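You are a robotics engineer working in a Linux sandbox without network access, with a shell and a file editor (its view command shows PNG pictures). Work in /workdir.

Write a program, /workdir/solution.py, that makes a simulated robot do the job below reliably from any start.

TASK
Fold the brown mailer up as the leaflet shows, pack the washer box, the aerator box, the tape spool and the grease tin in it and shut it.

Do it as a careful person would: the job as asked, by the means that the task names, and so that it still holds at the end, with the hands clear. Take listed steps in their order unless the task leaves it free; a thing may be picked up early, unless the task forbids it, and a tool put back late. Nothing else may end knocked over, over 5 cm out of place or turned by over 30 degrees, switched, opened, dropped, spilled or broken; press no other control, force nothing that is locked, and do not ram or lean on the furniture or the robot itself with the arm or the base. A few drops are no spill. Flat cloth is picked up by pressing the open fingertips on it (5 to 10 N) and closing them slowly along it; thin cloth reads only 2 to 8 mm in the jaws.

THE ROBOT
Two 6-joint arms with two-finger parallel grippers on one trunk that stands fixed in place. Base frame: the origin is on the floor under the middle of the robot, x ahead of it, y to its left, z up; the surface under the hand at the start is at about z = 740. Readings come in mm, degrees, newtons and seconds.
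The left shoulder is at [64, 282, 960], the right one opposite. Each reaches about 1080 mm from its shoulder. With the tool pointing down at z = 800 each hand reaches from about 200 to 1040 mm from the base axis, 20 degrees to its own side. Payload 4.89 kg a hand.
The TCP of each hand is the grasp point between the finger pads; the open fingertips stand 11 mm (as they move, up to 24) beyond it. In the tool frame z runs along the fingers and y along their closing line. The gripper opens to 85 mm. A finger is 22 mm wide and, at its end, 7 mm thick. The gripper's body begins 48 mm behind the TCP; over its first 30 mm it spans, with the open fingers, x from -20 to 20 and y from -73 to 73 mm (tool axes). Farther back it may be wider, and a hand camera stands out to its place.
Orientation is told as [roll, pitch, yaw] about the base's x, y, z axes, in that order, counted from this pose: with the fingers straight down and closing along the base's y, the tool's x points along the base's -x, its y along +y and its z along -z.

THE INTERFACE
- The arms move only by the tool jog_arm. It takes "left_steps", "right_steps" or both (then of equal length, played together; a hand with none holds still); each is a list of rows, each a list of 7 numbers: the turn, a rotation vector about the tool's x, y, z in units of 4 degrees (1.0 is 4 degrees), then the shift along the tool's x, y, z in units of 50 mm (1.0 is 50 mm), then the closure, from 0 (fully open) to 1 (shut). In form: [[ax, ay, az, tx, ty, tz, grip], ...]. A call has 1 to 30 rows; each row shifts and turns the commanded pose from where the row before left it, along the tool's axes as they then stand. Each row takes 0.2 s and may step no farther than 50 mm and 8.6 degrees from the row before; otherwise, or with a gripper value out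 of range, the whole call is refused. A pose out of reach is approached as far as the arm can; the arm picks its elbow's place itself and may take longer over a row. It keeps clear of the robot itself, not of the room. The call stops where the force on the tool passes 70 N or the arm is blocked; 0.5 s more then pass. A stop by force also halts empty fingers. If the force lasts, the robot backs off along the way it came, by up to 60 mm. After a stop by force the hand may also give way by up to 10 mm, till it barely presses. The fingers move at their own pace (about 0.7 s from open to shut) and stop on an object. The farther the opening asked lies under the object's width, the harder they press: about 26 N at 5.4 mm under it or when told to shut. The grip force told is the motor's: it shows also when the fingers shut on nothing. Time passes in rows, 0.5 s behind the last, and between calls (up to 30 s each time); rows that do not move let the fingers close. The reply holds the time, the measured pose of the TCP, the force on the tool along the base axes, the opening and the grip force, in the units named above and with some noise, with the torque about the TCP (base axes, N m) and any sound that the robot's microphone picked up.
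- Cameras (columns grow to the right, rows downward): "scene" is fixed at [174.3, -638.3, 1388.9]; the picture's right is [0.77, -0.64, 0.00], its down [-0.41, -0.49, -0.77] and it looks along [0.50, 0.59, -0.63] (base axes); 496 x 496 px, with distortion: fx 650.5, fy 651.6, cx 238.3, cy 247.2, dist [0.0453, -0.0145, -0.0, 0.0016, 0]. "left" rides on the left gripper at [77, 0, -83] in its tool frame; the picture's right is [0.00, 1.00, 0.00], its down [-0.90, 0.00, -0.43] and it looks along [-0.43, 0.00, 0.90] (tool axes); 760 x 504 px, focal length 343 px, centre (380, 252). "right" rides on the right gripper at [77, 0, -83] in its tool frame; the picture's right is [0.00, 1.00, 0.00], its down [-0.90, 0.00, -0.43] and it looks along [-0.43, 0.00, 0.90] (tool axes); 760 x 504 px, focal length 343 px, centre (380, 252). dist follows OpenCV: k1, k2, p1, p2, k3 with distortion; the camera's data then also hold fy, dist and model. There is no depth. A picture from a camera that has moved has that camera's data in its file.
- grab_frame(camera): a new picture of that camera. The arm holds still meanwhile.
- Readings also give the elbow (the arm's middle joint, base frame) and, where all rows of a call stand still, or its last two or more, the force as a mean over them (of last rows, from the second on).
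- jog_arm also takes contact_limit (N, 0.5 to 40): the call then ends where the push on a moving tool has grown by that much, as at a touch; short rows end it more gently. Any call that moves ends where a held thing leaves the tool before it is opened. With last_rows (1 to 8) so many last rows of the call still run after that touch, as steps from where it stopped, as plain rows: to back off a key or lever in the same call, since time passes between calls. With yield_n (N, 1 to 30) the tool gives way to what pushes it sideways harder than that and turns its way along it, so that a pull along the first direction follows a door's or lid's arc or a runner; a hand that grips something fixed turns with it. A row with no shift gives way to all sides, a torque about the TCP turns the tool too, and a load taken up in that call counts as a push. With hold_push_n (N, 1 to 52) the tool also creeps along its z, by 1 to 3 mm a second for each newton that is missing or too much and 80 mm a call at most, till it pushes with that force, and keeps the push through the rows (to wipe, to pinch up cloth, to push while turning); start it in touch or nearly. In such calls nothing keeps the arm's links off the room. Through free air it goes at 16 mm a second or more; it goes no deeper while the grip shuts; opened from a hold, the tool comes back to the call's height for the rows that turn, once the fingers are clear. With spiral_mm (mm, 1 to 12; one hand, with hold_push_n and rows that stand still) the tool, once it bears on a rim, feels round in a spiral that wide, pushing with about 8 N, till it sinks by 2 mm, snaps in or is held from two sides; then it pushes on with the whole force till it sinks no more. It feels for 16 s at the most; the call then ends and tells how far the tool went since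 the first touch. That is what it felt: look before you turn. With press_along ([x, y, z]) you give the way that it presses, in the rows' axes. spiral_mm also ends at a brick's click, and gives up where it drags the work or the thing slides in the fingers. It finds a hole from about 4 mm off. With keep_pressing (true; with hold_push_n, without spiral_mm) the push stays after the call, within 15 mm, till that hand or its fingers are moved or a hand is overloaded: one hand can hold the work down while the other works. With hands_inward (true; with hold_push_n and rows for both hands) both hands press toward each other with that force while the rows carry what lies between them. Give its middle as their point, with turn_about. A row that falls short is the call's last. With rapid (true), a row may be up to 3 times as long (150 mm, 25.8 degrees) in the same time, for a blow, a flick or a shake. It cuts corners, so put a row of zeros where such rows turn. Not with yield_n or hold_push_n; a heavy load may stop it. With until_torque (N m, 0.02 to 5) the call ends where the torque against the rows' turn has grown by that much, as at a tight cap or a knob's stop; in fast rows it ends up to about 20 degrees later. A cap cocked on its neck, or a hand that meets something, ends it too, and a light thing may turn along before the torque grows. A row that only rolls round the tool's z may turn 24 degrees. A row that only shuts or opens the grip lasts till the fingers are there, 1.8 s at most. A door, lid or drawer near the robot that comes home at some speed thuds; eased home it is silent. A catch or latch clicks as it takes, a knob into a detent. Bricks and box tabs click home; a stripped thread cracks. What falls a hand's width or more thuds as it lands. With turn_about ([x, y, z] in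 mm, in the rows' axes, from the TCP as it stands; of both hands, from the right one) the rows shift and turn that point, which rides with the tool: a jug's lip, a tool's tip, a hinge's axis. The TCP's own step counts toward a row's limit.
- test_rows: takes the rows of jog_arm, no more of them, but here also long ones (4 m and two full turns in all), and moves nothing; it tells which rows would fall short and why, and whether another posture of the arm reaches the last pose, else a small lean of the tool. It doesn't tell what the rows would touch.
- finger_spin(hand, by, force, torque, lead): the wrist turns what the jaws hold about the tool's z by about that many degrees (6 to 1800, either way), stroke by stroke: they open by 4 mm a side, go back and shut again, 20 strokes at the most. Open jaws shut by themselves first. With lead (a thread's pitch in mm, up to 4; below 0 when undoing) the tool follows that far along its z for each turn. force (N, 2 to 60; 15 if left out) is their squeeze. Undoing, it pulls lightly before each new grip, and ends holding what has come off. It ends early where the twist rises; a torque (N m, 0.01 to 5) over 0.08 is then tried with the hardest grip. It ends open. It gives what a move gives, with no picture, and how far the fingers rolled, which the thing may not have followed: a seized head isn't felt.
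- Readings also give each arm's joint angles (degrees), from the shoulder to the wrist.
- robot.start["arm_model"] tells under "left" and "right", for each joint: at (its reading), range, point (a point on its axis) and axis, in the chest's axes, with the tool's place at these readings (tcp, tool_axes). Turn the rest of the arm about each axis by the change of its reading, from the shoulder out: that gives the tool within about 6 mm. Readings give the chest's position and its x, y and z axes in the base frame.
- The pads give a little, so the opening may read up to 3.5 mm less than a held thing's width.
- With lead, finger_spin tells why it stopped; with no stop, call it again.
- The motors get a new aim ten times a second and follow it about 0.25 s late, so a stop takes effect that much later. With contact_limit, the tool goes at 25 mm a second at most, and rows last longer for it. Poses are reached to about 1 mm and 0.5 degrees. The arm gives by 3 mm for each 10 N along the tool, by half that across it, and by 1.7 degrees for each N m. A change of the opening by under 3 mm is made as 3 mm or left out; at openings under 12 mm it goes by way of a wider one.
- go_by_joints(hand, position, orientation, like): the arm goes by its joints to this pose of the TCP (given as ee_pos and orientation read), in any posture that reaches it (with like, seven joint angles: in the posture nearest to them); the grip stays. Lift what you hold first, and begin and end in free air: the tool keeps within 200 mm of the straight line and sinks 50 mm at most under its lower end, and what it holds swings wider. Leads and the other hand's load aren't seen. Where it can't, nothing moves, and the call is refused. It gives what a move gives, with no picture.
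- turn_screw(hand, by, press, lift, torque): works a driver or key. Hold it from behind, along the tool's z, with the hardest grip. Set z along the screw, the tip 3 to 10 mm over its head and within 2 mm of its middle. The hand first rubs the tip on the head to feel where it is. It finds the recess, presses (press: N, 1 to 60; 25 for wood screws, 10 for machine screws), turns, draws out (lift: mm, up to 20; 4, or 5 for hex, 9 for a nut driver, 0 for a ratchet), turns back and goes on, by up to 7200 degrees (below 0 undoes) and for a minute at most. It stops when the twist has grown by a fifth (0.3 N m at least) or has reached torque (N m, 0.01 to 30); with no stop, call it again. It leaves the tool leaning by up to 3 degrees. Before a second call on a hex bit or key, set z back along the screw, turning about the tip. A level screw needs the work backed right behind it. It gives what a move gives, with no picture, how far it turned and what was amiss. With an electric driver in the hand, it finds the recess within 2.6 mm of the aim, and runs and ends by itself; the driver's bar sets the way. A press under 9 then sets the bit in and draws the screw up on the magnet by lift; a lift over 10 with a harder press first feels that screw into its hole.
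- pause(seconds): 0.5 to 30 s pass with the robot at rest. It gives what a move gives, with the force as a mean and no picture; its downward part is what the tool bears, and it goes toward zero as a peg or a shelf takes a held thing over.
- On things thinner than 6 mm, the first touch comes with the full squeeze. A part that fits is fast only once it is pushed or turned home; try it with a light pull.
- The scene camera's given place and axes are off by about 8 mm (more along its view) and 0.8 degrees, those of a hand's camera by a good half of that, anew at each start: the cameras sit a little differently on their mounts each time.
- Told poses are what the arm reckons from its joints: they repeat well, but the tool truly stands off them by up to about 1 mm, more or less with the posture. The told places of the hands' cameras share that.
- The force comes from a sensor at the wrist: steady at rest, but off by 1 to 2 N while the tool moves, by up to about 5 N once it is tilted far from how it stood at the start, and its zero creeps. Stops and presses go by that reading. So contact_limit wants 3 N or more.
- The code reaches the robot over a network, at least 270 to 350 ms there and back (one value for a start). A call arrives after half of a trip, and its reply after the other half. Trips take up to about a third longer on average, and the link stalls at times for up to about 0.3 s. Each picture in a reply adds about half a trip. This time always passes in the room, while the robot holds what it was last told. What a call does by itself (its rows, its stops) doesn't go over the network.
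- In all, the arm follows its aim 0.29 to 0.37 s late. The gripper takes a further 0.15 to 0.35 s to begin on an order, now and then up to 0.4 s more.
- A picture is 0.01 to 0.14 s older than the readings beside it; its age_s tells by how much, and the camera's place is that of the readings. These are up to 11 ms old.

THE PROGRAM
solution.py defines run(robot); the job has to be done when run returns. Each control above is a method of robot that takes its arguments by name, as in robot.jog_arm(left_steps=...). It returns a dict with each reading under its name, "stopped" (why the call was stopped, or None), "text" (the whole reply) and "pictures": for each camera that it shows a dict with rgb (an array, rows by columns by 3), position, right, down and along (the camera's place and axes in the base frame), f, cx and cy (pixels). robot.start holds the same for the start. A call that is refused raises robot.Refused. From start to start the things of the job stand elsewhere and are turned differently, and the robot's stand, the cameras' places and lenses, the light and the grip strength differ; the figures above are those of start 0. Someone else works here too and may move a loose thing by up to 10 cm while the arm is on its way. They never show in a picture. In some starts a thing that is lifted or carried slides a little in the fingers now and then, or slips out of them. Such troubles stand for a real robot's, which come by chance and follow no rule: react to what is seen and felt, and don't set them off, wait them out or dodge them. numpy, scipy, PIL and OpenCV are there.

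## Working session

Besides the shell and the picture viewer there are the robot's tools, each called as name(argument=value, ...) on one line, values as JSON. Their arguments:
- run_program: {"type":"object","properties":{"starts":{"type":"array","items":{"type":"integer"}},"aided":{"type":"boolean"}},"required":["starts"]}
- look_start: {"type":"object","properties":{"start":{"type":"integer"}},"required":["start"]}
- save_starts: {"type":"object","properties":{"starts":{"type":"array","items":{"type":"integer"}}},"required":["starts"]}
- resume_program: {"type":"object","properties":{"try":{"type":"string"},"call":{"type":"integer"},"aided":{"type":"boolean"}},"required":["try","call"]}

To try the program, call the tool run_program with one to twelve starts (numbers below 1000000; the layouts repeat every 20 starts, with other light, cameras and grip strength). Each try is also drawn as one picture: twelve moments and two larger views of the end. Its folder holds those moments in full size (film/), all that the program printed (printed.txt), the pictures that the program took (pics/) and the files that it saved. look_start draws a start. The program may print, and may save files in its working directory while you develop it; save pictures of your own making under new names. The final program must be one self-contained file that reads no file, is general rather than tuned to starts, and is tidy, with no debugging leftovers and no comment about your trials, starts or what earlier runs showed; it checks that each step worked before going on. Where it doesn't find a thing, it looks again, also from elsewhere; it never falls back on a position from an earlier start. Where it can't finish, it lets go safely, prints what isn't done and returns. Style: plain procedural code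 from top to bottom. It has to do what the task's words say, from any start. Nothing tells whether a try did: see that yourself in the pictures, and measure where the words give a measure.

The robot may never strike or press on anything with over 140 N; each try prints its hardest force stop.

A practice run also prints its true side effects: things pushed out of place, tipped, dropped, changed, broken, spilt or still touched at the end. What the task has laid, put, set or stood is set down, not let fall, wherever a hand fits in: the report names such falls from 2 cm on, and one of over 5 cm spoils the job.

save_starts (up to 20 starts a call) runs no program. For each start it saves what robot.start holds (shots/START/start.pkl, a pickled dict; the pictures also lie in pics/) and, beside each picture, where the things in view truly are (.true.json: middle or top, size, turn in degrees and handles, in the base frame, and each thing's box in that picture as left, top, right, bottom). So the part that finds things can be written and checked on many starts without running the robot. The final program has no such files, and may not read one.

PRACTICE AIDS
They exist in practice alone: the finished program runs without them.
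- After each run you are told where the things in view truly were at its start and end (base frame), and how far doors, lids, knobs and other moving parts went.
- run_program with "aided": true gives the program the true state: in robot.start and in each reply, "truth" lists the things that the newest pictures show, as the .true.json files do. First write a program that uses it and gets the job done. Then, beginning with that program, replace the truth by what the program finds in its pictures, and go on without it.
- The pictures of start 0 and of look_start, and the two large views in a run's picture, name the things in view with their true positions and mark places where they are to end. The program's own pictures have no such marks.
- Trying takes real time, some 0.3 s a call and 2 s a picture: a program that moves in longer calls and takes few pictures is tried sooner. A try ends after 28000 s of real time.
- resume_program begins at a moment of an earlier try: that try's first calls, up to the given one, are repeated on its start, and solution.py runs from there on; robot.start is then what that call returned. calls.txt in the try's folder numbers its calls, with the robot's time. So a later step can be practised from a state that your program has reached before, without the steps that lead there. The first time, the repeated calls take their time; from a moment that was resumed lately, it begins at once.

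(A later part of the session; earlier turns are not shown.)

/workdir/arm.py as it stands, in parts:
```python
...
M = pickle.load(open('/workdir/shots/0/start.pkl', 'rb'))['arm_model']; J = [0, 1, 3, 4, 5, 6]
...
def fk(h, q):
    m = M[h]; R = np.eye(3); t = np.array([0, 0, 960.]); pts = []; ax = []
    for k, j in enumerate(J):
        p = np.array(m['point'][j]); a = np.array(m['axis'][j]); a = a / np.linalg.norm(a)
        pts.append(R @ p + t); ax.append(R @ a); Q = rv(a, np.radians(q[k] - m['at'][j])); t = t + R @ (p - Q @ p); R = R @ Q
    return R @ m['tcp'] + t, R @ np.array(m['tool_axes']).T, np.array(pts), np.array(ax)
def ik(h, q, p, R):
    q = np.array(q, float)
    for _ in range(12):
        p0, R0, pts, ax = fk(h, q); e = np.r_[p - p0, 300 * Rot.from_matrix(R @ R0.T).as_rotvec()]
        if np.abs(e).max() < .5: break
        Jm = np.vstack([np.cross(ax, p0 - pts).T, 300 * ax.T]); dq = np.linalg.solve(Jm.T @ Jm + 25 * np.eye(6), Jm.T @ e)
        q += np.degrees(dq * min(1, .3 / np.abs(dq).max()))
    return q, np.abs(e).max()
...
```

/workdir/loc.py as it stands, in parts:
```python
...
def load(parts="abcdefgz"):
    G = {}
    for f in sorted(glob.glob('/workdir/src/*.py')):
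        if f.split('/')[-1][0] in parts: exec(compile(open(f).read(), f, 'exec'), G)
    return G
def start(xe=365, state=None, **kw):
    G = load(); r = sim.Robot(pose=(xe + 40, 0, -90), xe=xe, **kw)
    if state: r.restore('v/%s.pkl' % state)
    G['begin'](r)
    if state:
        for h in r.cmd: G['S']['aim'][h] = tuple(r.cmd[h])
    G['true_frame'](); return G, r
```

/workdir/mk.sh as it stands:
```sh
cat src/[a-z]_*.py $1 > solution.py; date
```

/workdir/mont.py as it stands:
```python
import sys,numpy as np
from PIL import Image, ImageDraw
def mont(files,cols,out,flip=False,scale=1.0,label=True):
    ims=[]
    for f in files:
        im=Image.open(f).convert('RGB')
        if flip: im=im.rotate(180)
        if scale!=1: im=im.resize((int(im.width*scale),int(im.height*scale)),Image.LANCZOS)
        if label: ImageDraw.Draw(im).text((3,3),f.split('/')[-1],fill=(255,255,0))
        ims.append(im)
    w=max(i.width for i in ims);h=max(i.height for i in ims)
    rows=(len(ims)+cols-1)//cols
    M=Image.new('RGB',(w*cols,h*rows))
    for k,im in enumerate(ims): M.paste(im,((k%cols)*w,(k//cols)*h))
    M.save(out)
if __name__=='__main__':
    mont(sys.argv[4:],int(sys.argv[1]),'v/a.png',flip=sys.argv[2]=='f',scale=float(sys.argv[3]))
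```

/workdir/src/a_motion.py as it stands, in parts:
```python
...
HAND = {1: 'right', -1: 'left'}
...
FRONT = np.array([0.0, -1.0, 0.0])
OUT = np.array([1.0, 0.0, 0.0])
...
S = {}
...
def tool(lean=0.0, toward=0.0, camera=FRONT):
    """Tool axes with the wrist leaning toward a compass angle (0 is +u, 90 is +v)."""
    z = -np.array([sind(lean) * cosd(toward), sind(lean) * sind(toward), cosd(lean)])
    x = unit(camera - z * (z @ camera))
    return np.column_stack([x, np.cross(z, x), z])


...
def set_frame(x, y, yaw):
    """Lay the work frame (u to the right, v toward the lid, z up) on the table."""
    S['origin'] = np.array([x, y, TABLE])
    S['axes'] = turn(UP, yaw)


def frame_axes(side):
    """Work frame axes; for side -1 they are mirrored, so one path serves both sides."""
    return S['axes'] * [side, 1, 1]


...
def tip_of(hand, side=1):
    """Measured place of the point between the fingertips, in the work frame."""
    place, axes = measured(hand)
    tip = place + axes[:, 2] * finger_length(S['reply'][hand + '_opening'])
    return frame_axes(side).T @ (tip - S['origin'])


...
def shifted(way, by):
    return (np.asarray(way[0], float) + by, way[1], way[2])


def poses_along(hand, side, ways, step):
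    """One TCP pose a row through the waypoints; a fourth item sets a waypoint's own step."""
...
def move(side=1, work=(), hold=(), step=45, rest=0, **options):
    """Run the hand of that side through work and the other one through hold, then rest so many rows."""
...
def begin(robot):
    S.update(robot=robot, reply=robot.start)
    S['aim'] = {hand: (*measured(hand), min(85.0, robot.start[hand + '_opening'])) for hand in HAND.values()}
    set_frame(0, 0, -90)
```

View /workdir/runs/015_start14/film.png

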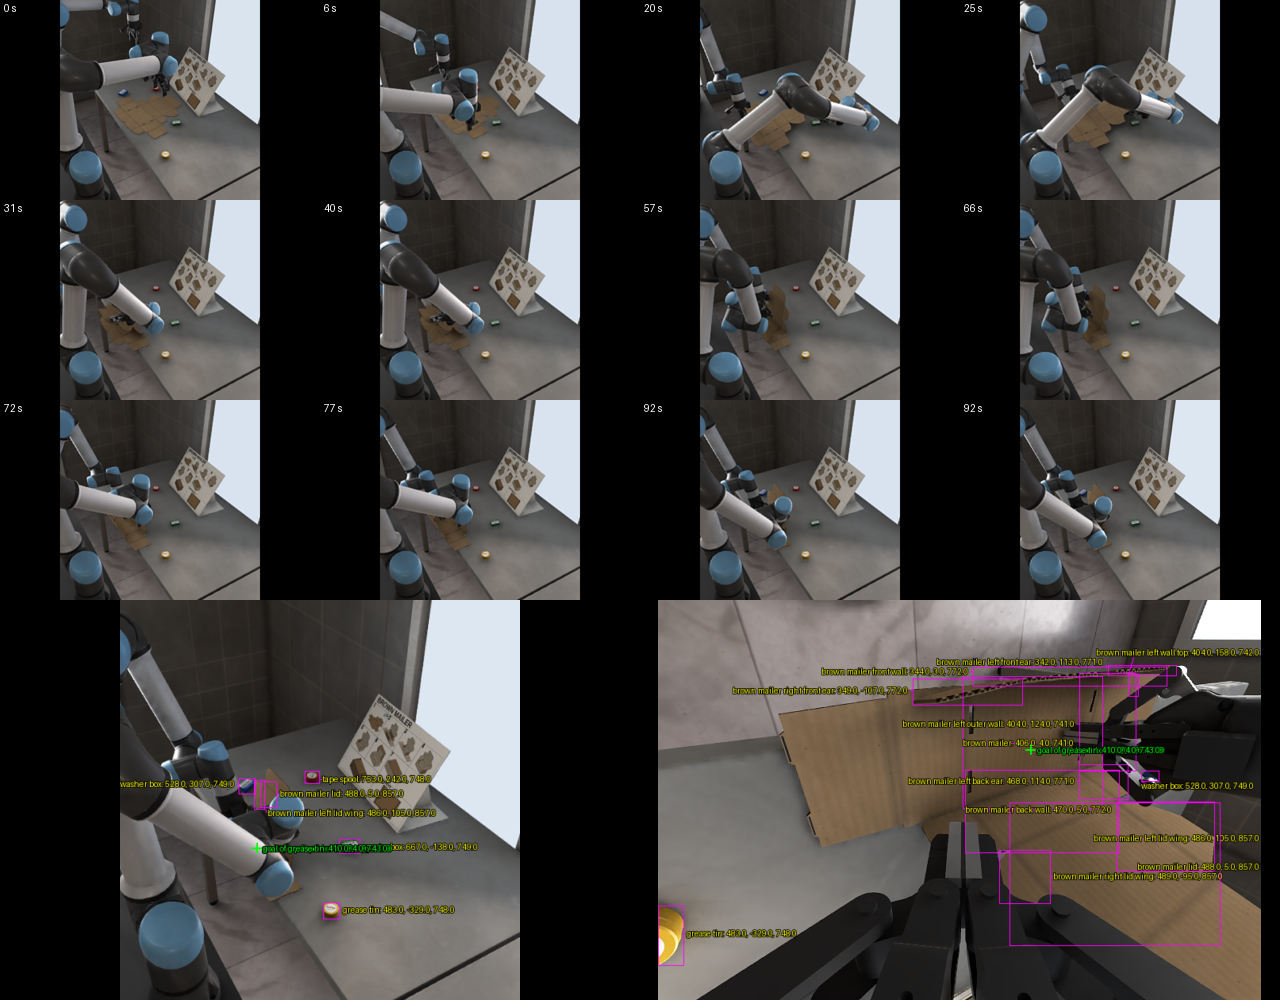

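```bash
cd /workdir && cat runs/015_start14/calls.txt | cut -c1-200; ls runs/015_start14 runs/015_start14/film; cat arm.py; cat loc.py; sed -n 150,220p sim.py
```

```text
1 3.6 s jog_arm
2 3.9 s grab_frame
3 6.2 s jog_arm
4 9.9 s jog_arm
5 14.7 s jog_arm
6 16.4 s jog_arm
7 19.9 s jog_arm
8 21.9 s jog_arm
9 25.2 s jog_arm
10 27.3 s jog_arm
11 31.3 s jog_arm
12 40.1 s pause
13 44.0 s jog_arm
14 50.3 s jog_arm
15 51.8 s jog_arm
16 57.4 s jog_arm
17 66.2 s pause
18 68.6 s jog_arm
19 72.4 s jog_arm
20 77.4 s jog_arm
21 79.6 s jog_arm
22 82.2 s jog_arm
23 84.7 s jog_arm
24 89.5 s pause
25 91.7 s jog_arm
runs/015_start14:
calls.txt
film
film.png
pics
printed.txt
solution.py

runs/015_start14/film:
00_0s.png
01_6s.png
02_20s.png
03_25s.png
04_31s.png
05_40s.png
06_57s.png
07_66s.png
08_72s.png
09_77s.png
10_92s.png
11_92s.png
import numpy as np, pickle
from scipy.spatial.transform import Rotation as Rot
M = pickle.load(open('/workdir/shots/0/start.pkl', 'rb'))['arm_model']; J = [0, 1, 3, 4, 5, 6]
def rv(a, t):
    K = np.array([[0, -a[2], a[1]], [a[2], 0, -a[0]], [-a[1], a[0], 0]]); return np.eye(3) + np.sin(t) * K + (1 - np.cos(t)) * K @ K
def fk(h, q):
    m = M[h]; R = np.eye(3); t = np.array([0, 0, 960.]); pts = []; ax = []
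    for k, j in enumerate(J):
        p = np.array(m['point'][j]); a = np.array(m['axis'][j]); a = a / np.linalg.norm(a)
        pts.append(R @ p + t); ax.append(R @ a); Q = rv(a, np.radians(q[k] - m['at'][j])); t = t + R @ (p - Q @ p); R = R @ Q
    return R @ m['tcp'] + t, R @ np.array(m['tool_axes']).T, np.array(pts), np.array(ax)
def ik(h, q, p, R):
    q = np.array(q, float)
    for _ in range(12):
        p0, R0, pts, ax = fk(h, q); e = np.r_[p - p0, 300 * Rot.from_matrix(R @ R0.T).as_rotvec()]
        if np.abs(e).max() < .5: break
        Jm = np.vstack([np.cross(ax, p0 - pts).T, 300 * ax.T]); dq = np.linalg.solve(Jm.T @ Jm + 25 * np.eye(6), Jm.T @ e)
        q += np.degrees(dq * min(1, .3 / np.abs(dq).max()))
    return q, np.abs(e).max()
def caps(h, q):
    p, R, P, A = fk(h, q); w = p - R[:, 2] * 242; n = A[1] * np.sign(A[1] @ (P[1] - P[0]))
    e = P[2] + n * ((P[1] - P[2]) @ n)
    return [(P[1], e, 58), (e, P[2], 58), (P[2], P[3], 42), (P[3] - n * 45, P[4], 42), (P[4] + (P[4] - w) * .45, w, 42), (w - R[:, 2] * 45, p - R[:, 2] * 90, 42)]
def gap(a, b):
    t = np.linspace(0, 1, 12)[:, None]
    return min(np.linalg.norm((p + (q - p) * t)[:, None] - (r + (s - r) * t)[None], axis=2).min() - x - y for p, q, x in a for r, s, y in b)
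class Track:
    def __init__(s): s.q = {h: np.array(M[h]['at'])[J] for h in M}; s.clear()
    def clear(s): s.log = {h: [] for h in M}; s.gap = 1e9; s.low = {h: 1e9 for h in M}; s.near = {h: 1e9 for h in M}; s.err = 0
    def step(s, cmd):
        C = {}
        for h in M:
            s.q[h], e = ik(h, s.q[h], cmd[h][0], cmd[h][1]); s.err = max(s.err, e); s.log[h].append(s.q[h]); C[h] = caps(h, s.q[h])
            s.low[h] = min(s.low[h], min(min(p[2], q[2]) - r for p, q, r in C[h][2:5]) - 740)
            s.near[h] = min(s.near[h], min(min(p[0], q[0]) - r for p, q, r in C[h][3:]))
        s.gap = min(s.gap, gap(C['left'], C['right']))
    def report(s):
        o = 'gap %.0f err %.0f' % (s.gap, s.err)
        for h in M:
            L = np.array(s.log[h])
            if len(L) > 1: o += ' | %s elbow<%.0f J4 %.0f..%.0f J5 %.0f..%.0f J6 %.0f..%.0f step %.0f low %.0f x>%.0f' % (h[0], L[:, 2].max(), L[:, 3].min(), L[:, 3].max(), L[:, 4].min(), L[:, 4].max(), L[:, 5].min(), L[:, 5].max(), np.abs(np.diff(L, axis=0)).max(), s.low[h], s.near[h])
        s.clear(); return o
import sys, glob, sim, numpy as np
def load(parts="abcdefgz"):
    G = {}
    for f in sorted(glob.glob('/workdir/src/*.py')):
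        if f.split('/')[-1][0] in parts: exec(compile(open(f).read(), f, 'exec'), G)
    return G
def start(xe=365, state=None, **kw):
    G = load(); r = sim.Robot(pose=(xe + 40, 0, -90), xe=xe, **kw)
    if state: r.restore('v/%s.pkl' % state)
    G['begin'](r)
    if state:
        for h in r.cmd: G['S']['aim'][h] = tuple(r.cmd[h])
    G['true_frame'](); return G, r
                    if contact_limit and np.linalg.norm(s.force(h) - F0[h]) > contact_limit + 4: stop = 'as much as was asked'
                if stop: break
            s.arms.step(s.cmd)
            if stop:
                for h in rows: s.cmd[h][0] = s.d.body(h).xpos * 1e3
                break
        s.wait(.5); r = s.reply(stop); s.wait(.4); return r
    def pause(s, seconds): s.wait(seconds); return s.reply()
    def grab_frame(s, camera): s.wait(.3); return s.reply()
    def save(s, fn, extra=None):
        pickle.dump((s.d.time, s.d.qpos.copy(), s.d.qvel.copy(), s.cmd, s.w, s.peak, s.rest, s.locked, s.arms.q, extra), open(fn, 'wb'))
    def restore(s, fn):
        s.d.time, s.d.qpos[:], s.d.qvel[:], s.cmd, s.w, s.peak, s.rest, s.locked, s.arms.q, extra = pickle.load(open(fn, 'rb'))
        s.wait(.1); s.start = s.reply(); s.touch = {}; return extra
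    def contacts(s):
        t = ', '.join('%s-%s %.0f' % (a, ''.join(w[0] for w in b.split()).upper() if ' ' in b else b, v) for (a, b), v in sorted(s.touch.items()) if v > .05); s.touch = {}; return t
    def view(s, az=-30, el=25, dist=700, at=(0, 20, 70), size=(300, 260), fov=520, label='', hide=('leaflet',)):
        m, d = s.m, s.d; mujoco.mj_forward(m, d)
        c = np.array([s.xe + 40 + at[1], -at[0], 740 + at[2]]); a, e = np.radians([az, el])
        z = np.array([np.cos(a) * np.cos(e), -np.sin(a) * np.cos(e), -np.sin(e)]); x = np.cross(z, [0, 0, 1]); x /= np.linalg.norm(x); y = np.cross(z, x)
        from scipy.spatial import ConvexHull
        if not hasattr(s, 'hulls'):
            s.hulls = []
            for i in range(m.ngeom):
                t, z3 = m.geom_type[i], m.geom_size[i]
                if t == 7: k = m.geom_dataid[i]; V = m.mesh_vert[m.mesh_vertadr[k]:m.mesh_vertadr[k] + m.mesh_vertnum[k]].astype(float)
                elif t == 6: V = np.array([(i, j, k) for i in (-1, 1) for j in (-1, 1) for k in (-1, 1)]) * z3
                else: V = np.array([(z3[0] * np.cos(q), z3[0] * np.sin(q), k * z3[1]) for q in np.arange(14) / 14 * 2 * np.pi for k in (-1, 1)])
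                s.hulls.append((V, np.unique(np.round(ConvexHull(V).equations, 6), axis=0)))
        U, V = np.meshgrid((np.arange(size[0]) - size[0] / 2) / fov, (np.arange(size[1]) - size[1] / 2) / fov)
        D = z + U[..., None] * x + V[..., None] * y; eye = (c - z * dist) / 1e3
        Z = np.full(U.shape, 9.); g = np.full(U.shape, -1); im = np.full((*U.shape, 3), 230, 'u1')
        for i, (Vx, E) in enumerate(s.hulls):
            if any(k in m.geom(i).name for k in hide): continue
            R = d.geom_xmat[i].reshape(3, 3); W = Vx @ R.T + d.geom_xpos[i] - eye; dz = W @ z
            if dz.min() > .01:
                u = W @ x / dz * fov + size[0] / 2; v = W @ y / dz * fov + size[1] / 2
                sl = np.s_[max(0, int(v.min())):max(0, int(v.max()) + 2), max(0, int(u.min())):max(0, int(u.max()) + 2)]
            else: sl = np.s_[:, :]
            if not Z[sl].size: continue
            N = E[:, :3] @ R.T; off = E[:, 3] + N @ (eye - d.geom_xpos[i]); den = D[sl] @ N.T; t = -off / np.where(den == 0, 1e-12, den)
            tin = np.where(den < 0, t, -9); k = tin.argmax(-1); t0 = tin.max(-1); ok = (t0 < np.where(den >= 0, t, 9).min(-1)) & (t0 > 0) & (t0 < Z[sl])
            Z[sl][ok] = t0[ok]; g[sl][ok] = i; im[sl][ok] = m.geom_rgba[i, :3] * 255 * (.6 + .4 * np.abs(N[k[ok]] @ [-.45, .25, .85]))[:, None]
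        ed = (g != np.roll(g, 1, 0)) | (g != np.roll(g, 1, 1)); im[ed] = im[ed] // 2
        cv2.putText(im, label, (3, 12), 0, .42, (200, 0, 0)); return im
    def shot(s, label='', **kw): s.film.append(s.view(label=label, **kw))
    def show(s, cols=5, fn='v/a.png'):
        F = s.film + [s.film[0] * 0] * (-len(s.film) % cols)
        cv2.imwrite(fn, np.vstack([np.hstack(F[i:i + cols]) for i in range(0, len(F), cols)])[..., ::-1])
if __name__ == '__main__':
    import time; t = time.time(); r = Robot(items={'washer box': (500, 300, 20)})
    r.cmd['left'][0] = np.array([420., 60, 800]); r.cmd['right'] = [np.array([420., -160, 800]), R0, 0]; r.wait(5); print(time.time() - t, r.contacts(), r.reply())
    r.shot(); r.shot(az=-90, el=5); r.show(2); print(time.time() - t)
```

```bash
cd /workdir && python3 mont.py 3 f 0.9 runs/015_start14/film/08_72s.png runs/015_start14/film/09_77s.png runs/015_start14/film/10_92s.png; python3 - <<'E'
import pickle
s=pickle.load(open('shots/14/start.pkl','rb'))
print(s['text'][:1500])
import pprint; pprint.pprint(s['arm_model']['right'],width=200)
E
```

```text
time: 0.0
left_ee_pos: [667.7, 385.1, 1067.6]
left_orientation: [0.0, 0.0, 0.0]
left_ft_force: [0.0, 0.0, 0.0]
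left_ft_torque: [0.0, 0.0, 0.0]
left_opening: 85.3
left_finger_force: 0.0
left_joint angles: [-9.4, 14.5, 0.0, 84.5, 99.1, 90.0, -9.5]
left_elbow: [166.2, 431.1, 1371.0]
right_ee_pos: [529.5, -184.3, 1060.1]
right_orientation: [0.0, 0.0, 0.0]
right_ft_force: [0.0, 0.0, 0.0]
right_ft_torque: [0.0, 0.0, 0.0]
right_opening: 85.3
right_finger_force: 0.0
right_joint angles: [11.9, 3.3, 0.0, 98.8, 102.1, 90.0, 11.9]
right_elbow: [82.9, -407.9, 1384.2]
chest position: [-0.1, 0.1, 960.1]
chest axes: [[1.0, 0.0, 0.0], [0.0, 1.0, 0.0], [0.0, 0.0, 1.0]]
{'at': [11.9, 3.33, 0.0, 98.76, 102.07, 90.0, 11.89],
 'axis': [[0.0, 0.0, 1.0], [-0.2061, 0.9785, 0.0], [0.0, 0.0, 0.0], [-0.2061, 0.9785, 0.0], [0.2061, -0.9785, 0.0], [-0.9785, -0.2061, 0.0003], [-0.0003, -0.0001, -1.0]],
 'point': [[60.0, -420.0, 0.0], [31.6, -285.0, 0.0], [31.6, -285.0, 0.0], [82.7, -408.1, 424.3], [457.8, -329.1, 342.2], [431.6, -204.8, 342.2], [529.5, -184.2, 242.2]],
 'range': [[-170.0, 170.0], [-95.0, 112.0], [0.0, 0.0], [2.0, 164.0], [-66.0, 273.0], [-170.0, 170.0], [-175.0, 175.0]],
 'slides': [False, False, False, False, False, False, False],
 'tcp': [529.4, -184.2, 100.1],
 'tool_axes': [[-1.0, -0.0001, 0.0003], [-0.0001, 1.0, -0.0001], [-0.0003, -0.0001, -1.0]]}
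```

View /workdir/v/a.png

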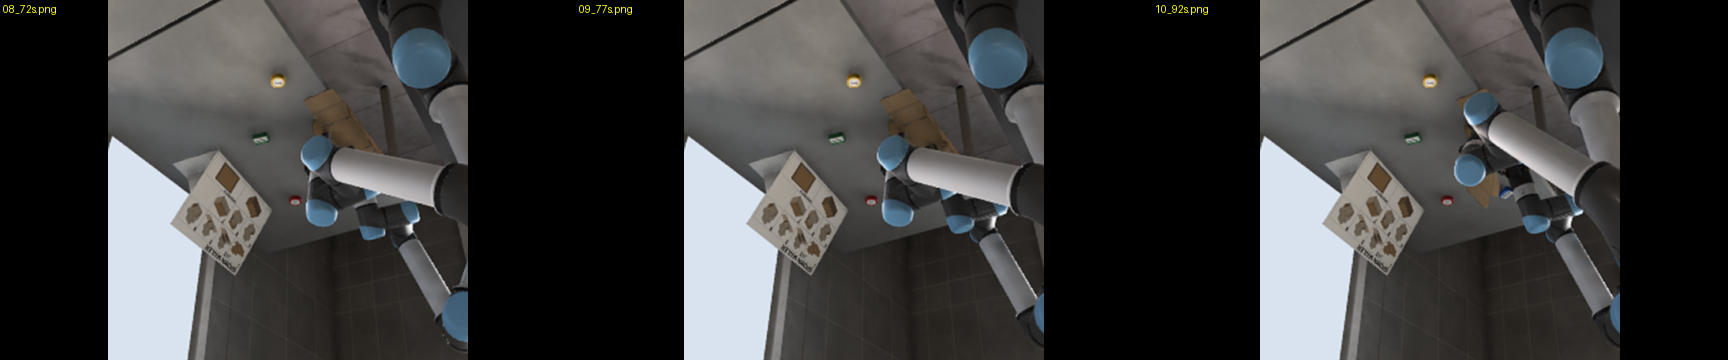

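```bash
cd /workdir && cat > r2.py <<'E'
def probe(side, ways, hold=()):
    steps = {}
    for s, w in ((side, ways), (-side, hold)):
        if not len(w): continue
        hand = HAND[s]; place, axes, _ = S['aim'][hand]; rows = []
        for to_place, to_axes, width in poses_along(hand, side, w, 45):
            swing = Rotation.from_matrix(axes.T @ to_axes).as_rotvec(degrees=True) / 4
            rows.append([*map(float, swing), *map(float, axes.T @ (to_place - place) / 50), float(np.clip(1 - width / 85, 0, 1))])
            place, axes = to_place, to_axes
        steps[hand + '_steps'] = rows[:30]
    r = S['robot'].test_rows(**steps)
    return r['text'].replace('\n', ' ')[:330]
def run(robot):
    begin(robot); set_frame(406, 4, -90)
    print(robot.start['right_joint angles'], robot.start['left_joint angles'], tip_of('right'), tip_of('left'))
    for name, axes in (('32,-10', tool(32, -10)), ('32,0', tool(32, 0)), ('32,10', tool(32, 10)), ('20,-10', tool(20, -10)), ('45,-10', tool(45, -10)), ('32,-10,out', tool(32, -10, OUT)), ('0', tool())):
        for v in (-94, -140, -180):
            st = ((125, v, 20), axes, 0)
            print(name, v, probe(1, [shifted(st, [30, 0, 90]), st]))
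E
sh mk.sh r2.py
```

```text
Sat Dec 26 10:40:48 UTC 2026
```

resume_program(try="015_start14", call=20, aided=true)

```text
start 14: the program ran to its end; ended at 85 s after 21 calls; force stops 0; side effects: parcel is still touched; picture: runs/016_start14/film.png
truly, at the start (base frame, mm): brown mailer middle [521.0, 36.0, 741.0], turned -84.0 degrees; washer box middle [528.0, 307.0, 749.0], turned -152.0 degrees; brown mailer inside top [525.0, 37.0, 743.0], turned -84.0 degrees; aerator box middle [674.0, -140.0, 749.0], turned -18.0 degrees; tape spool middle [753.0, 242.0, 748.0], turned -133.0 degrees; grease tin middle [483.0, -329.0, 748.0], turned -41.0 degrees; brown mailer right inner wall middle [541.0, -152.0, 741.0], turned to 0.0 degrees (shut 90.0, open 0.0); brown mailer right wall top middle [537.0, -118.0, 741.0], turned to 0.0 degrees (shut 90.0, open 0.0); brown mailer right outer wall middle [534.0, -83.0, 741.0], turned to -0.0 degrees (shut 90.0, open 0.0); brown mailer right front ear middle [446.0, -82.0, 741.0], turned to -0.0 degrees (shut 90.0, open 0.0); brown mailer right back ear middle [619.0, -64.0, 741.0], turned to 0.0 degrees (shut 90.0, open 0.0); brown mailer right lid wing middle [705.0, -45.0, 741.0], turned to 0.0 degrees (shut 90.0, open 0.0); brown mailer front wall middle [433.0, 27.0, 741.0], turned to 0.0 degrees (shut 90.0, open 0.0); brown mailer left lid wing middle [683.0, 155.0, 741.0], turned to 0.0 degrees (shut 90.0, open 0.0); brown mailer left inner wall middle [500.0, 224.0, 741.0], turned to 0.0 degrees (shut 90.0, open 0.0); brown mailer back wall middle [608.0, 46.0, 741.0], turned to -0.0 degrees (shut 90.0, open 0.0)
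truly, at the end (base frame, mm): brown mailer middle [406.0, 3.0, 741.0], turned -89.0 degrees; washer box middle [528.0, 307.0, 749.0], turned -152.0 degrees; brown mailer inside top [410.0, 3.0, 743.0], turned -89.0 degrees; aerator box middle [667.0, -138.0, 749.0], turned -11.0 degrees; tape spool middle [753.0, 242.0, 748.0], turned -133.0 degrees; grease tin middle [483.0, -329.0, 748.0], turned -41.0 degrees; brown mailer left outer wall middle [403.0, 123.0, 741.0], turned to 0.0 degrees (shut 90.0, open 0.0); brown mailer front wall middle [344.0, 2.0, 772.0], turned to 79.2 degrees (shut 90.0, open 0.0); brown mailer back wall middle [470.0, 5.0, 772.0], turned to 77.1 degrees (shut 90.0, open 0.0); brown mailer left front ear middle [341.0, 112.0, 771.0], turned to -0.2 degrees (shut 90.0, open 0.0); brown mailer left back ear middle [467.0, 115.0, 771.0], turned to -1.1 degrees (shut 90.0, open 0.0); brown mailer left wall top middle [402.0, 158.0, 742.0], turned to 1.1 degrees (shut 90.0, open 0.0); brown mailer left lid wing middle [486.0, 106.0, 857.0], turned to 0.0 degrees (shut 90.0, open 0.0); brown mailer lid middle [488.0, 5.0, 857.0], turned to 1.2 degrees (shut 90.0, open 0.0); brown mailer left inner wall middle [402.0, 192.0, 742.0], turned to 0.0 degrees (shut 90.0, open 0.0); brown mailer right lid wing middle [491.0, -95.0, 857.0], turned to 0.0 degrees (shut 90.0, open 0.0)
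truly, parts that move: brown mailer right inner wall turns from 90 (shut) to 0 (open) degrees: 0 at the start, 0 to 0 on the way, 0 at the end; brown mailer right wall top turns from 90 (shut) to 0 (open) degrees: 0 at the start, 0 to 0.1 on the way, 0.1 at the end; brown mailer right outer wall turns from 90 (shut) to 0 (open) degrees: -0 at the start, -0 to -0 on the way, 0 at the end; brown mailer right front ear turns from 90 (shut) to 0 (open) degrees: -0 at the start, -0.2 to -0 on the way, -0.2 at the end; brown mailer right back ear turns from 90 (shut) to 0 (open) degrees: 0 at the start, -1.2 to 0 on the way, -1.2 at the end; brown mailer right lid wing turns from 90 (shut) to 0 (open) degrees: 0 at the start, 0 to 0 on the way, 0 at the end; brown mailer front wall turns from 90 (shut) to 0 (open) degrees: 0 at the start, -1 to 134.3 on the way, 79.2 at the end; brown mailer left lid wing turns from 90 (shut) to 0 (open) degrees: 0 at the start, 0 to 0 on the way, 0 at the end
ould meet the robot's body; short by 28.0 mm and 0.0 degrees; no clear posture reaches the last pose from here; it does with the tool turned by [-15.0, 0.0, 0.0] degrees about the base axes)
32,0 -180 right hand would fall short: row 5, 6, 7, 8 (row 5: the arm would meet the robot's body; short by 23.0 mm and 3.0 degrees; another posture of the arm reaches the last pose)
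32,10 -94 every row is in reach
32,10 -140 every row is in reach
32,10 -180 right hand would fall short: row 6, 7, 8 (row 6: the arm would meet the robot's body; short by 29.0 mm and 0.0 degrees; another posture of the arm reaches the last pose)
20,-10 -94 every row is in reach
20,-10 -140 every row is in reach
20,-10 -180 right hand would fall short: row 6, 7, 8 (row 6: the arm would meet the robot's body; short by 26.0 mm and 0.0 degrees; no clear posture reaches the last pose from here; it does with the tool turned by [-15.0, 0.0, -1.0] degrees about the base axes)
45,-10 -94 right hand would fall short: row 5, 6, 7, 8 (row 5: the arm would meet the robot's body; short by 16.0 mm and 5.0 degrees; no clear posture reaches the last pose from here; it does with the tool turned by [-10.0, 8.0, 7.0] degrees about the base axes)
45,-10 -140 right hand would fall short: row 4, 5, 6, 7, 8 (row 4: the arm would meet the robot's body; short by 10.0 mm and 2.0 degrees; no clear posture reaches the last pose from here; it does with the tool turned by [-15.0, 1.0, -1.0] degrees about the base axes)
45,-10 -180 right hand would fall short: row 4, 5, 6, 7, 8 (row 4: the arm would meet the robot's body; short by 28.0 mm and 5.0 degrees; no clear posture reaches the last pose from here; it does with the tool turned by [-15.0, 1.0, -1.0] degrees about the base axes)
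32,-10,out -94 right hand would fall short: row 14, 15 (row 14: the arm would meet the robot's body; short by 16.0 mm and 0.0 degrees; no clear posture reaches the last pose from here; it does with the tool turned by [1.0, -13.0, -8.0] degrees about the base axes)
32,-10,out -140 right hand would fall short: row 11, 12, 13, 14, 15 (row 11: the arm would meet the robot's body; short by 12.0 mm and 8.0 degrees; another posture of the arm reaches the last pose)
32,-10,out -180 right hand would fall short: row 9, 10, 11, 12, 13, 14, 15 (row 9: the arm would meet the robot's body; short by 8.0 mm and 4.0 degrees; another posture of the arm reaches the last pose)
0 -94 every row is in reach
0 -140 every row is in reach
0 -180 every row is in reach
```

```bash
cd /workdir && cat > r2.py <<'E'
import pickle
def probe(hand, poses):
    place, axes, _ = S['aim'][hand]; rows = []
    for to_place, to_axes in poses:
        swing = Rotation.from_matrix(axes.T @ to_axes).as_rotvec(degrees=True) / 4
        rows.append([*map(float, swing), *map(float, axes.T @ (to_place - place) / 50), 1.0])
        place, axes = to_place, to_axes
    return S['robot'].test_rows(**{hand + '_steps': rows})['text']
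def run(robot):
    begin(robot); set_frame(0, 0, -90); rng = np.random.default_rng(0); out = []
    move(hold=[((-550, 600, 350), tool(), 0)])
    for k in range(130):
        side = 1 if k < 115 else -1
        if k == 115: move(work=[((550, 600, 350), tool(), 0)], hold=[((-300, 550, 300), tool(), 0)])
        lean, toward = rng.uniform(0, 62), rng.uniform(-110, 50)
        cam = OUT if toward < -55 or (toward < -20 and rng.random() < .3) else FRONT
        F = frame_axes(side); R = F @ tool(lean, toward, cam) * [1, side, 1]
        u, z = rng.uniform(-50, 330), rng.choice([5, 20, 60, 150])
        poses = [(S['origin'] + F @ [u, x, z] - R[:, 2] * 23.7, R) for x in np.linspace(560, 125, 30)]
        t = probe(HAND[side], poses); out.append((HAND[side], lean, toward, u, z, poses, t))
    pickle.dump(out, open('probe.pkl', 'wb'))
E
sh mk.sh r2.py
```

```text
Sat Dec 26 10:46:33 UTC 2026
```

run_program(starts=[14], aided=true)

```text
start 14: the program ran to its end; ended at 47 s after 132 calls; force stops 0; side effects: none; picture: runs/017_start14/film.png
truly, at the start (base frame, mm): brown mailer middle [521.0, 36.0, 741.0], turned -84.0 degrees; washer box middle [528.0, 307.0, 749.0], turned -152.0 degrees; brown mailer inside top [525.0, 37.0, 743.0], turned -84.0 degrees; aerator box middle [674.0, -140.0, 749.0], turned -18.0 degrees; tape spool middle [753.0, 242.0, 748.0], turned -133.0 degrees; grease tin middle [483.0, -329.0, 748.0], turned -41.0 degrees; brown mailer right inner wall middle [541.0, -152.0, 741.0], turned to 0.0 degrees (shut 90.0, open 0.0); brown mailer right wall top middle [537.0, -118.0, 741.0], turned to 0.0 degrees (shut 90.0, open 0.0); brown mailer right outer wall middle [534.0, -83.0, 741.0], turned to -0.0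 degrees (shut 90.0, open 0.0); brown mailer right front ear middle [446.0, -82.0, 741.0], turned to -0.0 degrees (shut 90.0, open 0.0); brown mailer right back ear middle [619.0, -64.0, 741.0], turned to 0.0 degrees (shut 90.0, open 0.0); brown mailer right lid wing middle [705.0, -45.0, 741.0], turned to 0.0 degrees (shut 90.0, open 0.0); brown mailer front wall middle [433.0, 27.0, 741.0], turned to 0.0 degrees (shut 90.0, open 0.0); brown mailer left lid wing middle [683.0, 155.0, 741.0], turned to 0.0 degrees (shut 90.0, open 0.0); brown mailer left inner wall middle [500.0, 224.0, 741.0], turned to 0.0 degrees (shut 90.0, open 0.0); brown mailer back wall middle [608.0, 46.0, 741.0], turned to -0.0 degrees (shut 90.0, open 0.0)
truly, at the end (base frame, mm): brown mailer middle [521.0, 36.0, 741.0], turned -84.0 degrees; washer box middle [528.0, 307.0, 749.0], turned -152.0 degrees; brown mailer inside top [525.0, 37.0, 743.0], turned -84.0 degrees; aerator box middle [674.0, -140.0, 749.0], turned -18.0 degrees; tape spool middle [753.0, 242.0, 748.0], turned -133.0 degrees; grease tin middle [483.0, -329.0, 748.0], turned -41.0 degrees; brown mailer left inner wall middle [500.0, 224.0, 741.0], turned to 0.0 degrees (shut 90.0, open 0.0); brown mailer left wall top middle [504.0, 190.0, 741.0], turned to 0.0 degrees (shut 90.0, open 0.0); brown mailer left outer wall middle [508.0, 156.0, 741.0], turned to -0.0 degrees (shut 90.0, open 0.0); brown mailer left back ear middle [595.0, 155.0, 741.0], turned to 0.0 degrees (shut 90.0, open 0.0); brown mailer left lid wing middle [683.0, 155.0, 741.0], turned to 0.0 degrees (shut 90.0, open 0.0); brown mailer left front ear middle [423.0, 136.0, 741.0], turned to -0.0 degrees (shut 90.0, open 0.0); brown mailer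 back wall middle [608.0, 46.0, 741.0], turned to -0.0 degrees (shut 90.0, open 0.0); brown mailer lid middle [694.0, 55.0, 741.0], turned to -0.0 degrees (shut 90.0, open 0.0); brown mailer front wall middle [433.0, 27.0, 741.0], turned to 0.0 degrees (shut 90.0, open 0.0)
truly, parts that move: brown mailer right inner wall turns from 90 (shut) to 0 (open) degrees: 0 at the start, 0 to 0 on the way, 0 at the end; brown mailer right wall top turns from 90 (shut) to 0 (open) degrees: 0 at the start, 0 to 0 on the way, 0 at the end; brown mailer right outer wall turns from 90 (shut) to 0 (open) degrees: -0 at the start, -0 to -0 on the way, -0 at the end; brown mailer right front ear turns from 90 (shut) to 0 (open) degrees: -0 at the start, -0 to -0 on the way, -0 at the end; brown mailer right back ear turns from 90 (shut) to 0 (open) degrees: 0 at the start, 0 to 0 on the way, 0 at the end; brown mailer right lid wing turns from 90 (shut) to 0 (open) degrees: 0 at the start, 0 to 0 on the way, 0 at the end; brown mailer front wall turns from 90 (shut) to 0 (open) degrees: 0 at the start, 0 to 0 on the way, 0 at the end; brown mailer left lid wing turns from 90 (shut) to 0 (open) degrees: 0 at the start, 0 to 0 on the way, 0 at the end
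```

```bash
cd /workdir && cat > f1.py <<'E'
import pickle, re, numpy as np, arm
from scipy.spatial.transform import Rotation as Rot
D = pickle.load(open('runs/017_start14/probe.pkl','rb'))
rows=[]
for h, lean, tw, u, z, poses, t in D:
    m = re.search(r'\(row (\d+): ([^;]*); short by ([\d.]+) mm and ([\d.]+)', t)
    q = np.array(arm.M[h]['at'])[arm.J]
    p0,R0,_,_ = arm.fk(h,q); sw=Rot.from_matrix(R0.T@poses[0][1]).as_rotvec()
    for k in np.linspace(0,1,15): q,e = arm.ik(h,q,p0+(poses[0][0]-p0)*k,R0@Rot.from_rotvec(sw*k).as_matrix())
    n = int(m.group(1)) if m else 31
    if n==1: continue
    for p,R in poses[:n-1]: q,e = arm.ik(h,q,p,R)
    if m:
        p,R=poses[n-1]; sh=min(float(m.group(3)),15); q,e=arm.ik(h,q,p+[sh,0,0],R)
    P = arm.fk(h,q)[2]
    rows.append((m.group(2)[:28] if m else 'ok', h[0], lean, tw, u, z, p[0]+R[0,2]*23.7, q, P, m.group(3) if m else '',m.group(4) if m else ''))
pickle.dump(rows,open('v/rows.pkl','wb'))
from collections import Counter
print(Counter(r[0] for r in rows))
for r in sorted(rows,key=lambda r:(r[0],r[7][2]))[::2]:
    P=r[8]; print('%-12s %s l%2.0f t%4.0f u%3.0f z%3.0f x%3.0f'%(r[0][-12:],*r[1:7]), ' '.join('%4.0f'%a for a in r[7]), '| w1 r%3.0f z%4.0f'%(np.hypot(*(P[3]-P[0])[:2]),P[3][2]), r[9],r[10])
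E
python3 f1.py
```

```text
Counter({'the arm would meet the robot': 115, 'ok': 14, 'joint 4 at its end (1 is at ': 1})
nd (1 is at  r l61 t -81 u316 z  5 x530  -16   69  145  273   68  -98 | w1 r175 z 787 16.0 0.0
ok           r l 3 t -45 u-16 z 60 x125   64   10  134  147   91  -26 | w1 r307 z1060  
ok           r l12 t  46 u -9 z 60 x125   56    8  137  148   78   55 | w1 r282 z1057  
ok           r l15 t  30 u-28 z 60 x125   56   10  138  155   77   56 | w1 r279 z1045  
ok           r l35 t -95 u 99 z150 x125   82   -8  143  137  125   -8 | w1 r219 z1103  
ok           r l37 t -59 u 21 z150 x125   78   -1  148  173  116  -23 | w1 r206 z1058  
ok           r l27 t  43 u140 z150 x125   18  -38  150  100   65   12 | w1 r103 z1147  
ok           r l29 t  11 u139 z150 x125   12  -60  157   98   61   11 | w1 r 22 z1122  
et the robot r l16 t -98 u-43 z  5 x245   60   27  126  159  105  -31 | w1 r371 z 990 9.0 0.0
et the robot r l53 t -70 u  4 z  5 x455   40   53  131  235  106  -66 | w1 r316 z 825 10.0 0.0
et the robot r l32 t-106 u 12 z  5 x260   63   29  132  168  121  -27 | w1 r334 z 959 17.0 0.0
et the robot l l34 t -79 u-24 z  5 x260   63   34  136  192  117  -34 | w1 r307 z 927 6.0 0.0
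et the robot r l60 t -98 u140 z 60 x440   40   47  140  236  130  -65 | w1 r264 z 859 17.0 0.0
et the robot r l55 t -74 u -3 z150 x155   85   18  142  187  140  -25 | w1 r263 z 996 11.0 0.0
et the robot r l45 t  38 u318 z150 x215  -37  -20  143   79   79  -50 | w1 r184 z1147 13.0 0.0
et the robot r l41 t  36 u-25 z 60 x155   34   15  145  158   49   26 | w1 r247 z1005 14.0 0.0
et the robot r l47 t -28 u-25 z  5 x320   32   49  145  237   69   49 | w1 r228 z 858 17.0 0.0
et the robot r l44 t  39 u -6 z 60 x155   30   13  146  150   47   17 | w1 r238 z1007 14.0 0.0
et the robot r l 9 t -38 u 38 z 20 x170   53   13  146  169   90   54 | w1 r236 z1006 9.0 0.0
et the robot r l45 t -97 u 84 z 60 x260   65   25  147  189  132  -30 | w1 r237 z 958 5.0 0.0
et the robot r l47 t   1 u297 z150 x305  -45  -24  148   86   60  -56 | w1 r153 z1132 11.0 0.0
et the robot r l24 t  32 u 36 z 60 x155   36    3  149  154   66   34 | w1 r209 z1039 17.0 0.0
et the robot r l29 t -29 u-15 z  5 x185   53   31  149  209   86   57 | w1 r217 z 931 15.0 0.0
et the robot r l19 t  -2 u 26 z 60 x170   46    5  150  169   78   48 | w1 r204 z1028 6.0 0.0
et the robot r l20 t  17 u 36 z 20 x170   41   13  151  173   72   41 | w1 r202 z 996 4.0 0.0
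et the robot l l52 t -32 u 48 z 20 x365   15   55  152  250   58   40 | w1 r172 z 854 6.0 0.0
et the robot r l32 t -42 u 24 z 20 x245   44   31  153  216   88  -50 | w1 r194 z 931 14.0 0.0
et the robot r l23 t -22 u272 z150 x290  -25  -47  154  106   67  -24 | w1 r 66 z1137 18.0 0.0
et the robot r l57 t -67 u155 z 60 x440   13   55  154  266   82  -82 | w1 r160 z 860 4.0 0.0
et the robot r l44 t -83 u100 z 60 x260   59   29  155  215  124  -42 | w1 r181 z 939 6.0 0.0
et the robot r l42 t  -6 u184 z150 x290  -21  -38  156  106   50  -23 | w1 r 85 z1110 8.0 0.0
et the robot r l51 t -16 u131 z  5 x380  -10   45  158  211   40    0 | w1 r150 z 898 6.0 0.0
et the robot r l24 t -58 u328 z150 x320  -35  -56  158  111   68 -125 | w1 r 31 z1117 13.0 0.0
et the robot r l11 t -47 u117 z 20 x170   44    7  158  176   90   45 | w1 r152 z1003 12.0 0.0
et the robot r l48 t  32 u190 z  5 x200  -17   13  159  131   61  -37 | w1 r152 z 987 12.0 0.0
et the robot r l48 t -32 u283 z150 x380  -45  -35  159  110   43  -41 | w1 r 83 z1090 8.0 0.0
et the robot r l40 t   0 u 98 z150 x230    5  -32  159  131   50    7 | w1 r 89 z1085 5.0 0.0
et the robot r l36 t -90 u226 z  5 x380   17   46  159  240  100  -76 | w1 r141 z 901 12.0 0.0
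et the robot r l 5 t  23 u249 z 60 x245    4  -22  159  135   85    4 | w1 r109 z1067 4.0 0.0
et the robot r l44 t  16 u254 z  5 x260  -33    9  159  132   63  -46 | w1 r149 z 995 14.0 0.0
et the robot r l52 t -42 u320 z 20 x470  -40   39  159  201   38  -25 | w1 r147 z 918 6.0 0.0
et the robot l l44 t  25 u208 z  5 x230  -20   10  159  135   61  -36 | w1 r149 z 993 15.0 0.0
et the robot l l17 t -52 u151 z 20 x290   24   13  159  189   86   25 | w1 r150 z 985 4.0 0.0
et the robot r l54 t  -9 u139 z  5 x350  -14   40  159  191   37  -15 | w1 r146 z 916 12.0 0.0
et the robot r l22 t -57 u309 z 20 x410  -17   15  159  189   73 -107 | w1 r151 z 980 11.0 0.0
et the robot r l30 t -73 u255 z150 x365   -2  -26  159  162   80  -92 | w1 r101 z1073 16.0 0.0
et the robot r l35 t-109 u244 z 60 x350   26   18  159  204  114  -66 | w1 r151 z 972 12.0 0.0
et the robot r l15 t -18 u100 z  5 x200   36   15  159  187   81   37 | w1 r150 z 980 4.0 0.0
et the robot r l54 t   2 u 62 z 20 x275    3   39  159  199   36    2 | w1 r145 z 917 17.0 0.0
et the robot r l23 t -97 u198 z 60 x290   31    2  159  179  104  -61 | w1 r141 z1014 6.0 0.0
et the robot r l51 t  33 u172 z 20 x185  -14   10  159  126   58  -38 | w1 r146 z 994 7.0 0.0
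et the robot r l45 t -23 u260 z 60 x395  -32    6  159  157   45  -29 | w1 r143 z1002 15.0 0.0
et the robot r l20 t -82 u206 z 60 x320   18    1  159  181   94  -73 | w1 r139 z1015 10.0 0.0
et the robot r l24 t -35 u209 z 60 x350   -3   -0  160  173   70    2 | w1 r137 z1019 13.0 0.0
et the robot l l48 t  21 u101 z 20 x215    0   17  160  155   46  -15 | w1 r148 z 975 13.0 0.0
et the robot r l12 t  28 u164 z 20 x200   20   -2  160  156   78   20 | w1 r134 z1023 7.0 0.0
et the robot r l55 t  16 u162 z 60 x230  -21   -0  160  119   49  -43 | w1 r136 z1018 16.0 0.0
et the robot r l33 t  20 u329 z 20 x245  -42   -7  160  123   75  -49 | w1 r129 z1033 18.0 0.0
et the robot r l35 t-108 u221 z  5 x305   35   36  160  218  117  -57 | w1 r143 z 926 13.0 0.0
et the robot l l49 t -13 u 23 z 60 x260   19   38  160  229   50   35 | w1 r142 z 923 15.0 0.0
et the robot r l38 t-105 u223 z 20 x320   34   37  160  224  118  -60 | w1 r142 z 924 17.0 0.0
et the robot r l11 t  28 u156 z  5 x185   24    4  160  163   79   24 | w1 r139 z1007 14.0 0.0
et the robot r l 0 t   9 u274 z  5 x275    3    3  160  163   90    3 | w1 r138 z1011 16.0 0.0
et the robot r l33 t  16 u108 z 20 x230   10   11  160  167   57    6 | w1 r143 z 990 7.0 0.0
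et the robot r l51 t -81 u234 z150 x440    6   15  160  226   88  -86 | w1 r143 z 980 15.0 0.0
```

```bash
cd /workdir && cat >> arm.py <<'E'
def pairs(h, q):
    p, R, P, A = fk(h, q); w = p - R[:, 2] * 242; n = A[1] * np.sign(A[1] @ (P[1] - P[0]))
    e = P[2] + n * ((P[1] - P[2]) @ n); t = np.linspace(0, 1, 14)[:, None]
    seg = lambda a, b: a + (b - a) * t
    mov = {'fore': seg(P[2] + (P[3] - P[2]) * .5, P[3]), 'w1': seg(P[3] - n * 10, P[4]), 'w2': seg(P[4] + (P[4] - w) * .1, w), 'w3': seg(w - R[:, 2] * 10, p - R[:, 2] * 90), 'cam': seg(p + R @ [60, 0, -100], p + R @ [84, 0, -75])}
    fix = {'ped': seg(P[0] - [0, 0, 200], P[0] + [0, 0, 10]), 'sho': seg(P[0], P[1]), 'upper': seg(P[1], e)}
    out = {}
    for a, X in mov.items():
        for b, Y in fix.items():
            if (a, b) != ('fore', 'upper'): out[a + '-' + b] = np.linalg.norm(X[:, None] - Y[None], axis=2).min()
        out[a + '-beam'] = np.hypot(np.maximum(X[:, 0] - 150, 0), np.maximum(X[:, 2] - 798, 0)).min()
    return out
E
cat > f2.py <<'E'
import pickle, re, numpy as np, arm
from scipy.spatial.transform import Rotation as Rot
D = pickle.load(open('runs/017_start14/probe.pkl','rb'))
pos=[];neg=[]
for h, lean, tw, u, z, poses, t in D:
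    m = re.search(r'\(row (\d+): ([^;]*); short by ([\d.]+) mm and ([\d.]+)', t)
    q = np.array(arm.M[h]['at'])[arm.J]
    p0,R0,_,_ = arm.fk(h,q); sw=Rot.from_matrix(R0.T@poses[0][1]).as_rotvec()
    for k in np.linspace(0,1,15): q,e = arm.ik(h,q,p0+(poses[0][0]-p0)*k,R0@Rot.from_rotvec(sw*k).as_matrix())
    n = int(m.group(1)) if m else 31
    if n==1: continue
    for p,R in poses[:n-2]: q,e = arm.ik(h,q,p,R); pos.append(arm.pairs(h,q))
    if m and 'meet' in m.group(2):
        q,e=arm.ik(h,q,*poses[n-2]);q,e=arm.ik(h,q,*poses[n-1]); neg.append((arm.pairs(h,q),lean,tw,u,z,poses[n-1][0][0],q.round()))
thr={k:min(p[k] for p in pos) for k in pos[0]}
from collections import Counter
c=Counter()
for d,*r in neg:
    k=min(d,key=lambda k:d[k]-thr[k]); c[k]+=1
    if d[k]-thr[k]>0: print(k,round(d[k]-thr[k]),np.round(r[:5]),r[5])
print({k:round(v) for k,v in thr.items()}); print(c)
E
python3 f2.py
```

```text
w3-beam 7 [ 39. -67. -34.   5. 261.] [ 61.  40. 138. 211. 113. -41.]
w3-beam 28 [  26. -105.   -3.   20.  250.] [ 62.  25. 130. 161. 116. -28.]
cam-upper 7 [ 42.  -6. 184. 150. 288.] [-22. -41. 157. 103.  50. -25.]
w3-beam 19 [ 62.  47. 211.  20. 170.] [-19.  19. 154. 114.  69. -51.]
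w2-ped 23 [ 55.  39.  86.  60. 167.] [  7.   6. 155. 124.  46. -22.]
w2-ped 48 [ 24.  32.  36.  60. 160.] [ 38.   2. 150. 155.  66.  36.]
w3-beam 14 [  9. -38.  38.  20. 168.] [ 55.  13. 146. 169.  90.  55.]
w2-ped 45 [ 19.  -2.  26.  60. 170.] [ 47.   5. 150. 170.  78.  48.]
w3-beam 39 [ 44.  39.  -6.  60. 165.] [ 31.  13. 147. 152.  46.  19.]
w2-ped 94 [ 55. -74.  -3. 150. 136.] [ 87.  17. 142. 185. 141. -22.]
w3-beam 11 [ 44.  41.  -2.  20. 166.] [ 31.  22. 147. 160.  47.  18.]
w2-ped 22 [ 44. -83. 100.  60. 244.] [ 60.  29. 155. 214. 124. -41.]
w3-beam 1 [ 45. -96. 100.   5. 273.] [ 60.  41. 147. 210. 130. -37.]
w3-beam 40 [ 41.  36. -25.  60. 164.] [ 36.  14. 146. 160.  49.  28.]
w3-beam 15 [ 20.  17.  36.  20. 172.] [ 41.  13. 152. 173.  72.  41.]
w3-beam 16 [  5. -34. 111.  20. 169.] [ 45.   5. 154. 164.  89.  46.]
w3-beam 7 [  32. -106.   12.    5.  248.] [ 64.  29. 132. 167. 121. -25.]
w3-beam 7 [ 62.  38.   8.  20. 168.] [ 20.  30. 150. 150.  33. -14.]
w3-beam 26 [ 43. -88.  69.  60. 229.] [ 67.  25. 148. 195. 128. -32.]
w3-beam 25 [ 16. -98. -43.   5. 239.] [ 61.  27. 126. 159. 105. -30.]
w3-beam 27 [ 45. -97.  84.  60. 243.] [ 66.  25. 147. 188. 132. -29.]
w3-beam 19 [ 32. -42.  24.  20. 237.] [ 46.  32. 153. 217.  89. -48.]
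w3-beam 15 [  7. -29.  32.  20. 169.] [ 54.  13. 145. 165.  89.  54.]
w3-beam 2 [ 34. -79. -24.   5. 247.] [ 64.  34. 136. 192. 117. -33.]
{'fore-ped': 151, 'fore-sho': 155, 'fore-beam': 93, 'w1-ped': 151, 'w1-sho': 155, 'w1-upper': 143, 'w1-beam': 73, 'w2-ped': 195, 'w2-sho': 148, 'w2-upper': 135, 'w2-beam': 64, 'w3-ped': 197, 'w3-sho': 151, 'w3-upper': 148, 'w3-beam': 61, 'cam-ped': 117, 'cam-sho': 93, 'cam-upper': 93, 'cam-beam': 16}
Counter({'w2-sho': 35, 'w3-beam': 20, 'w1-ped': 20, 'fore-sho': 12, 'w1-beam': 7, 'cam-upper': 6, 'w2-ped': 5, 'w3-sho': 3, 'w2-beam': 2, 'w1-sho': 1, 'cam-ped': 1, 'w3-upper': 1, 'fore-beam': 1, 'cam-sho': 1})
```

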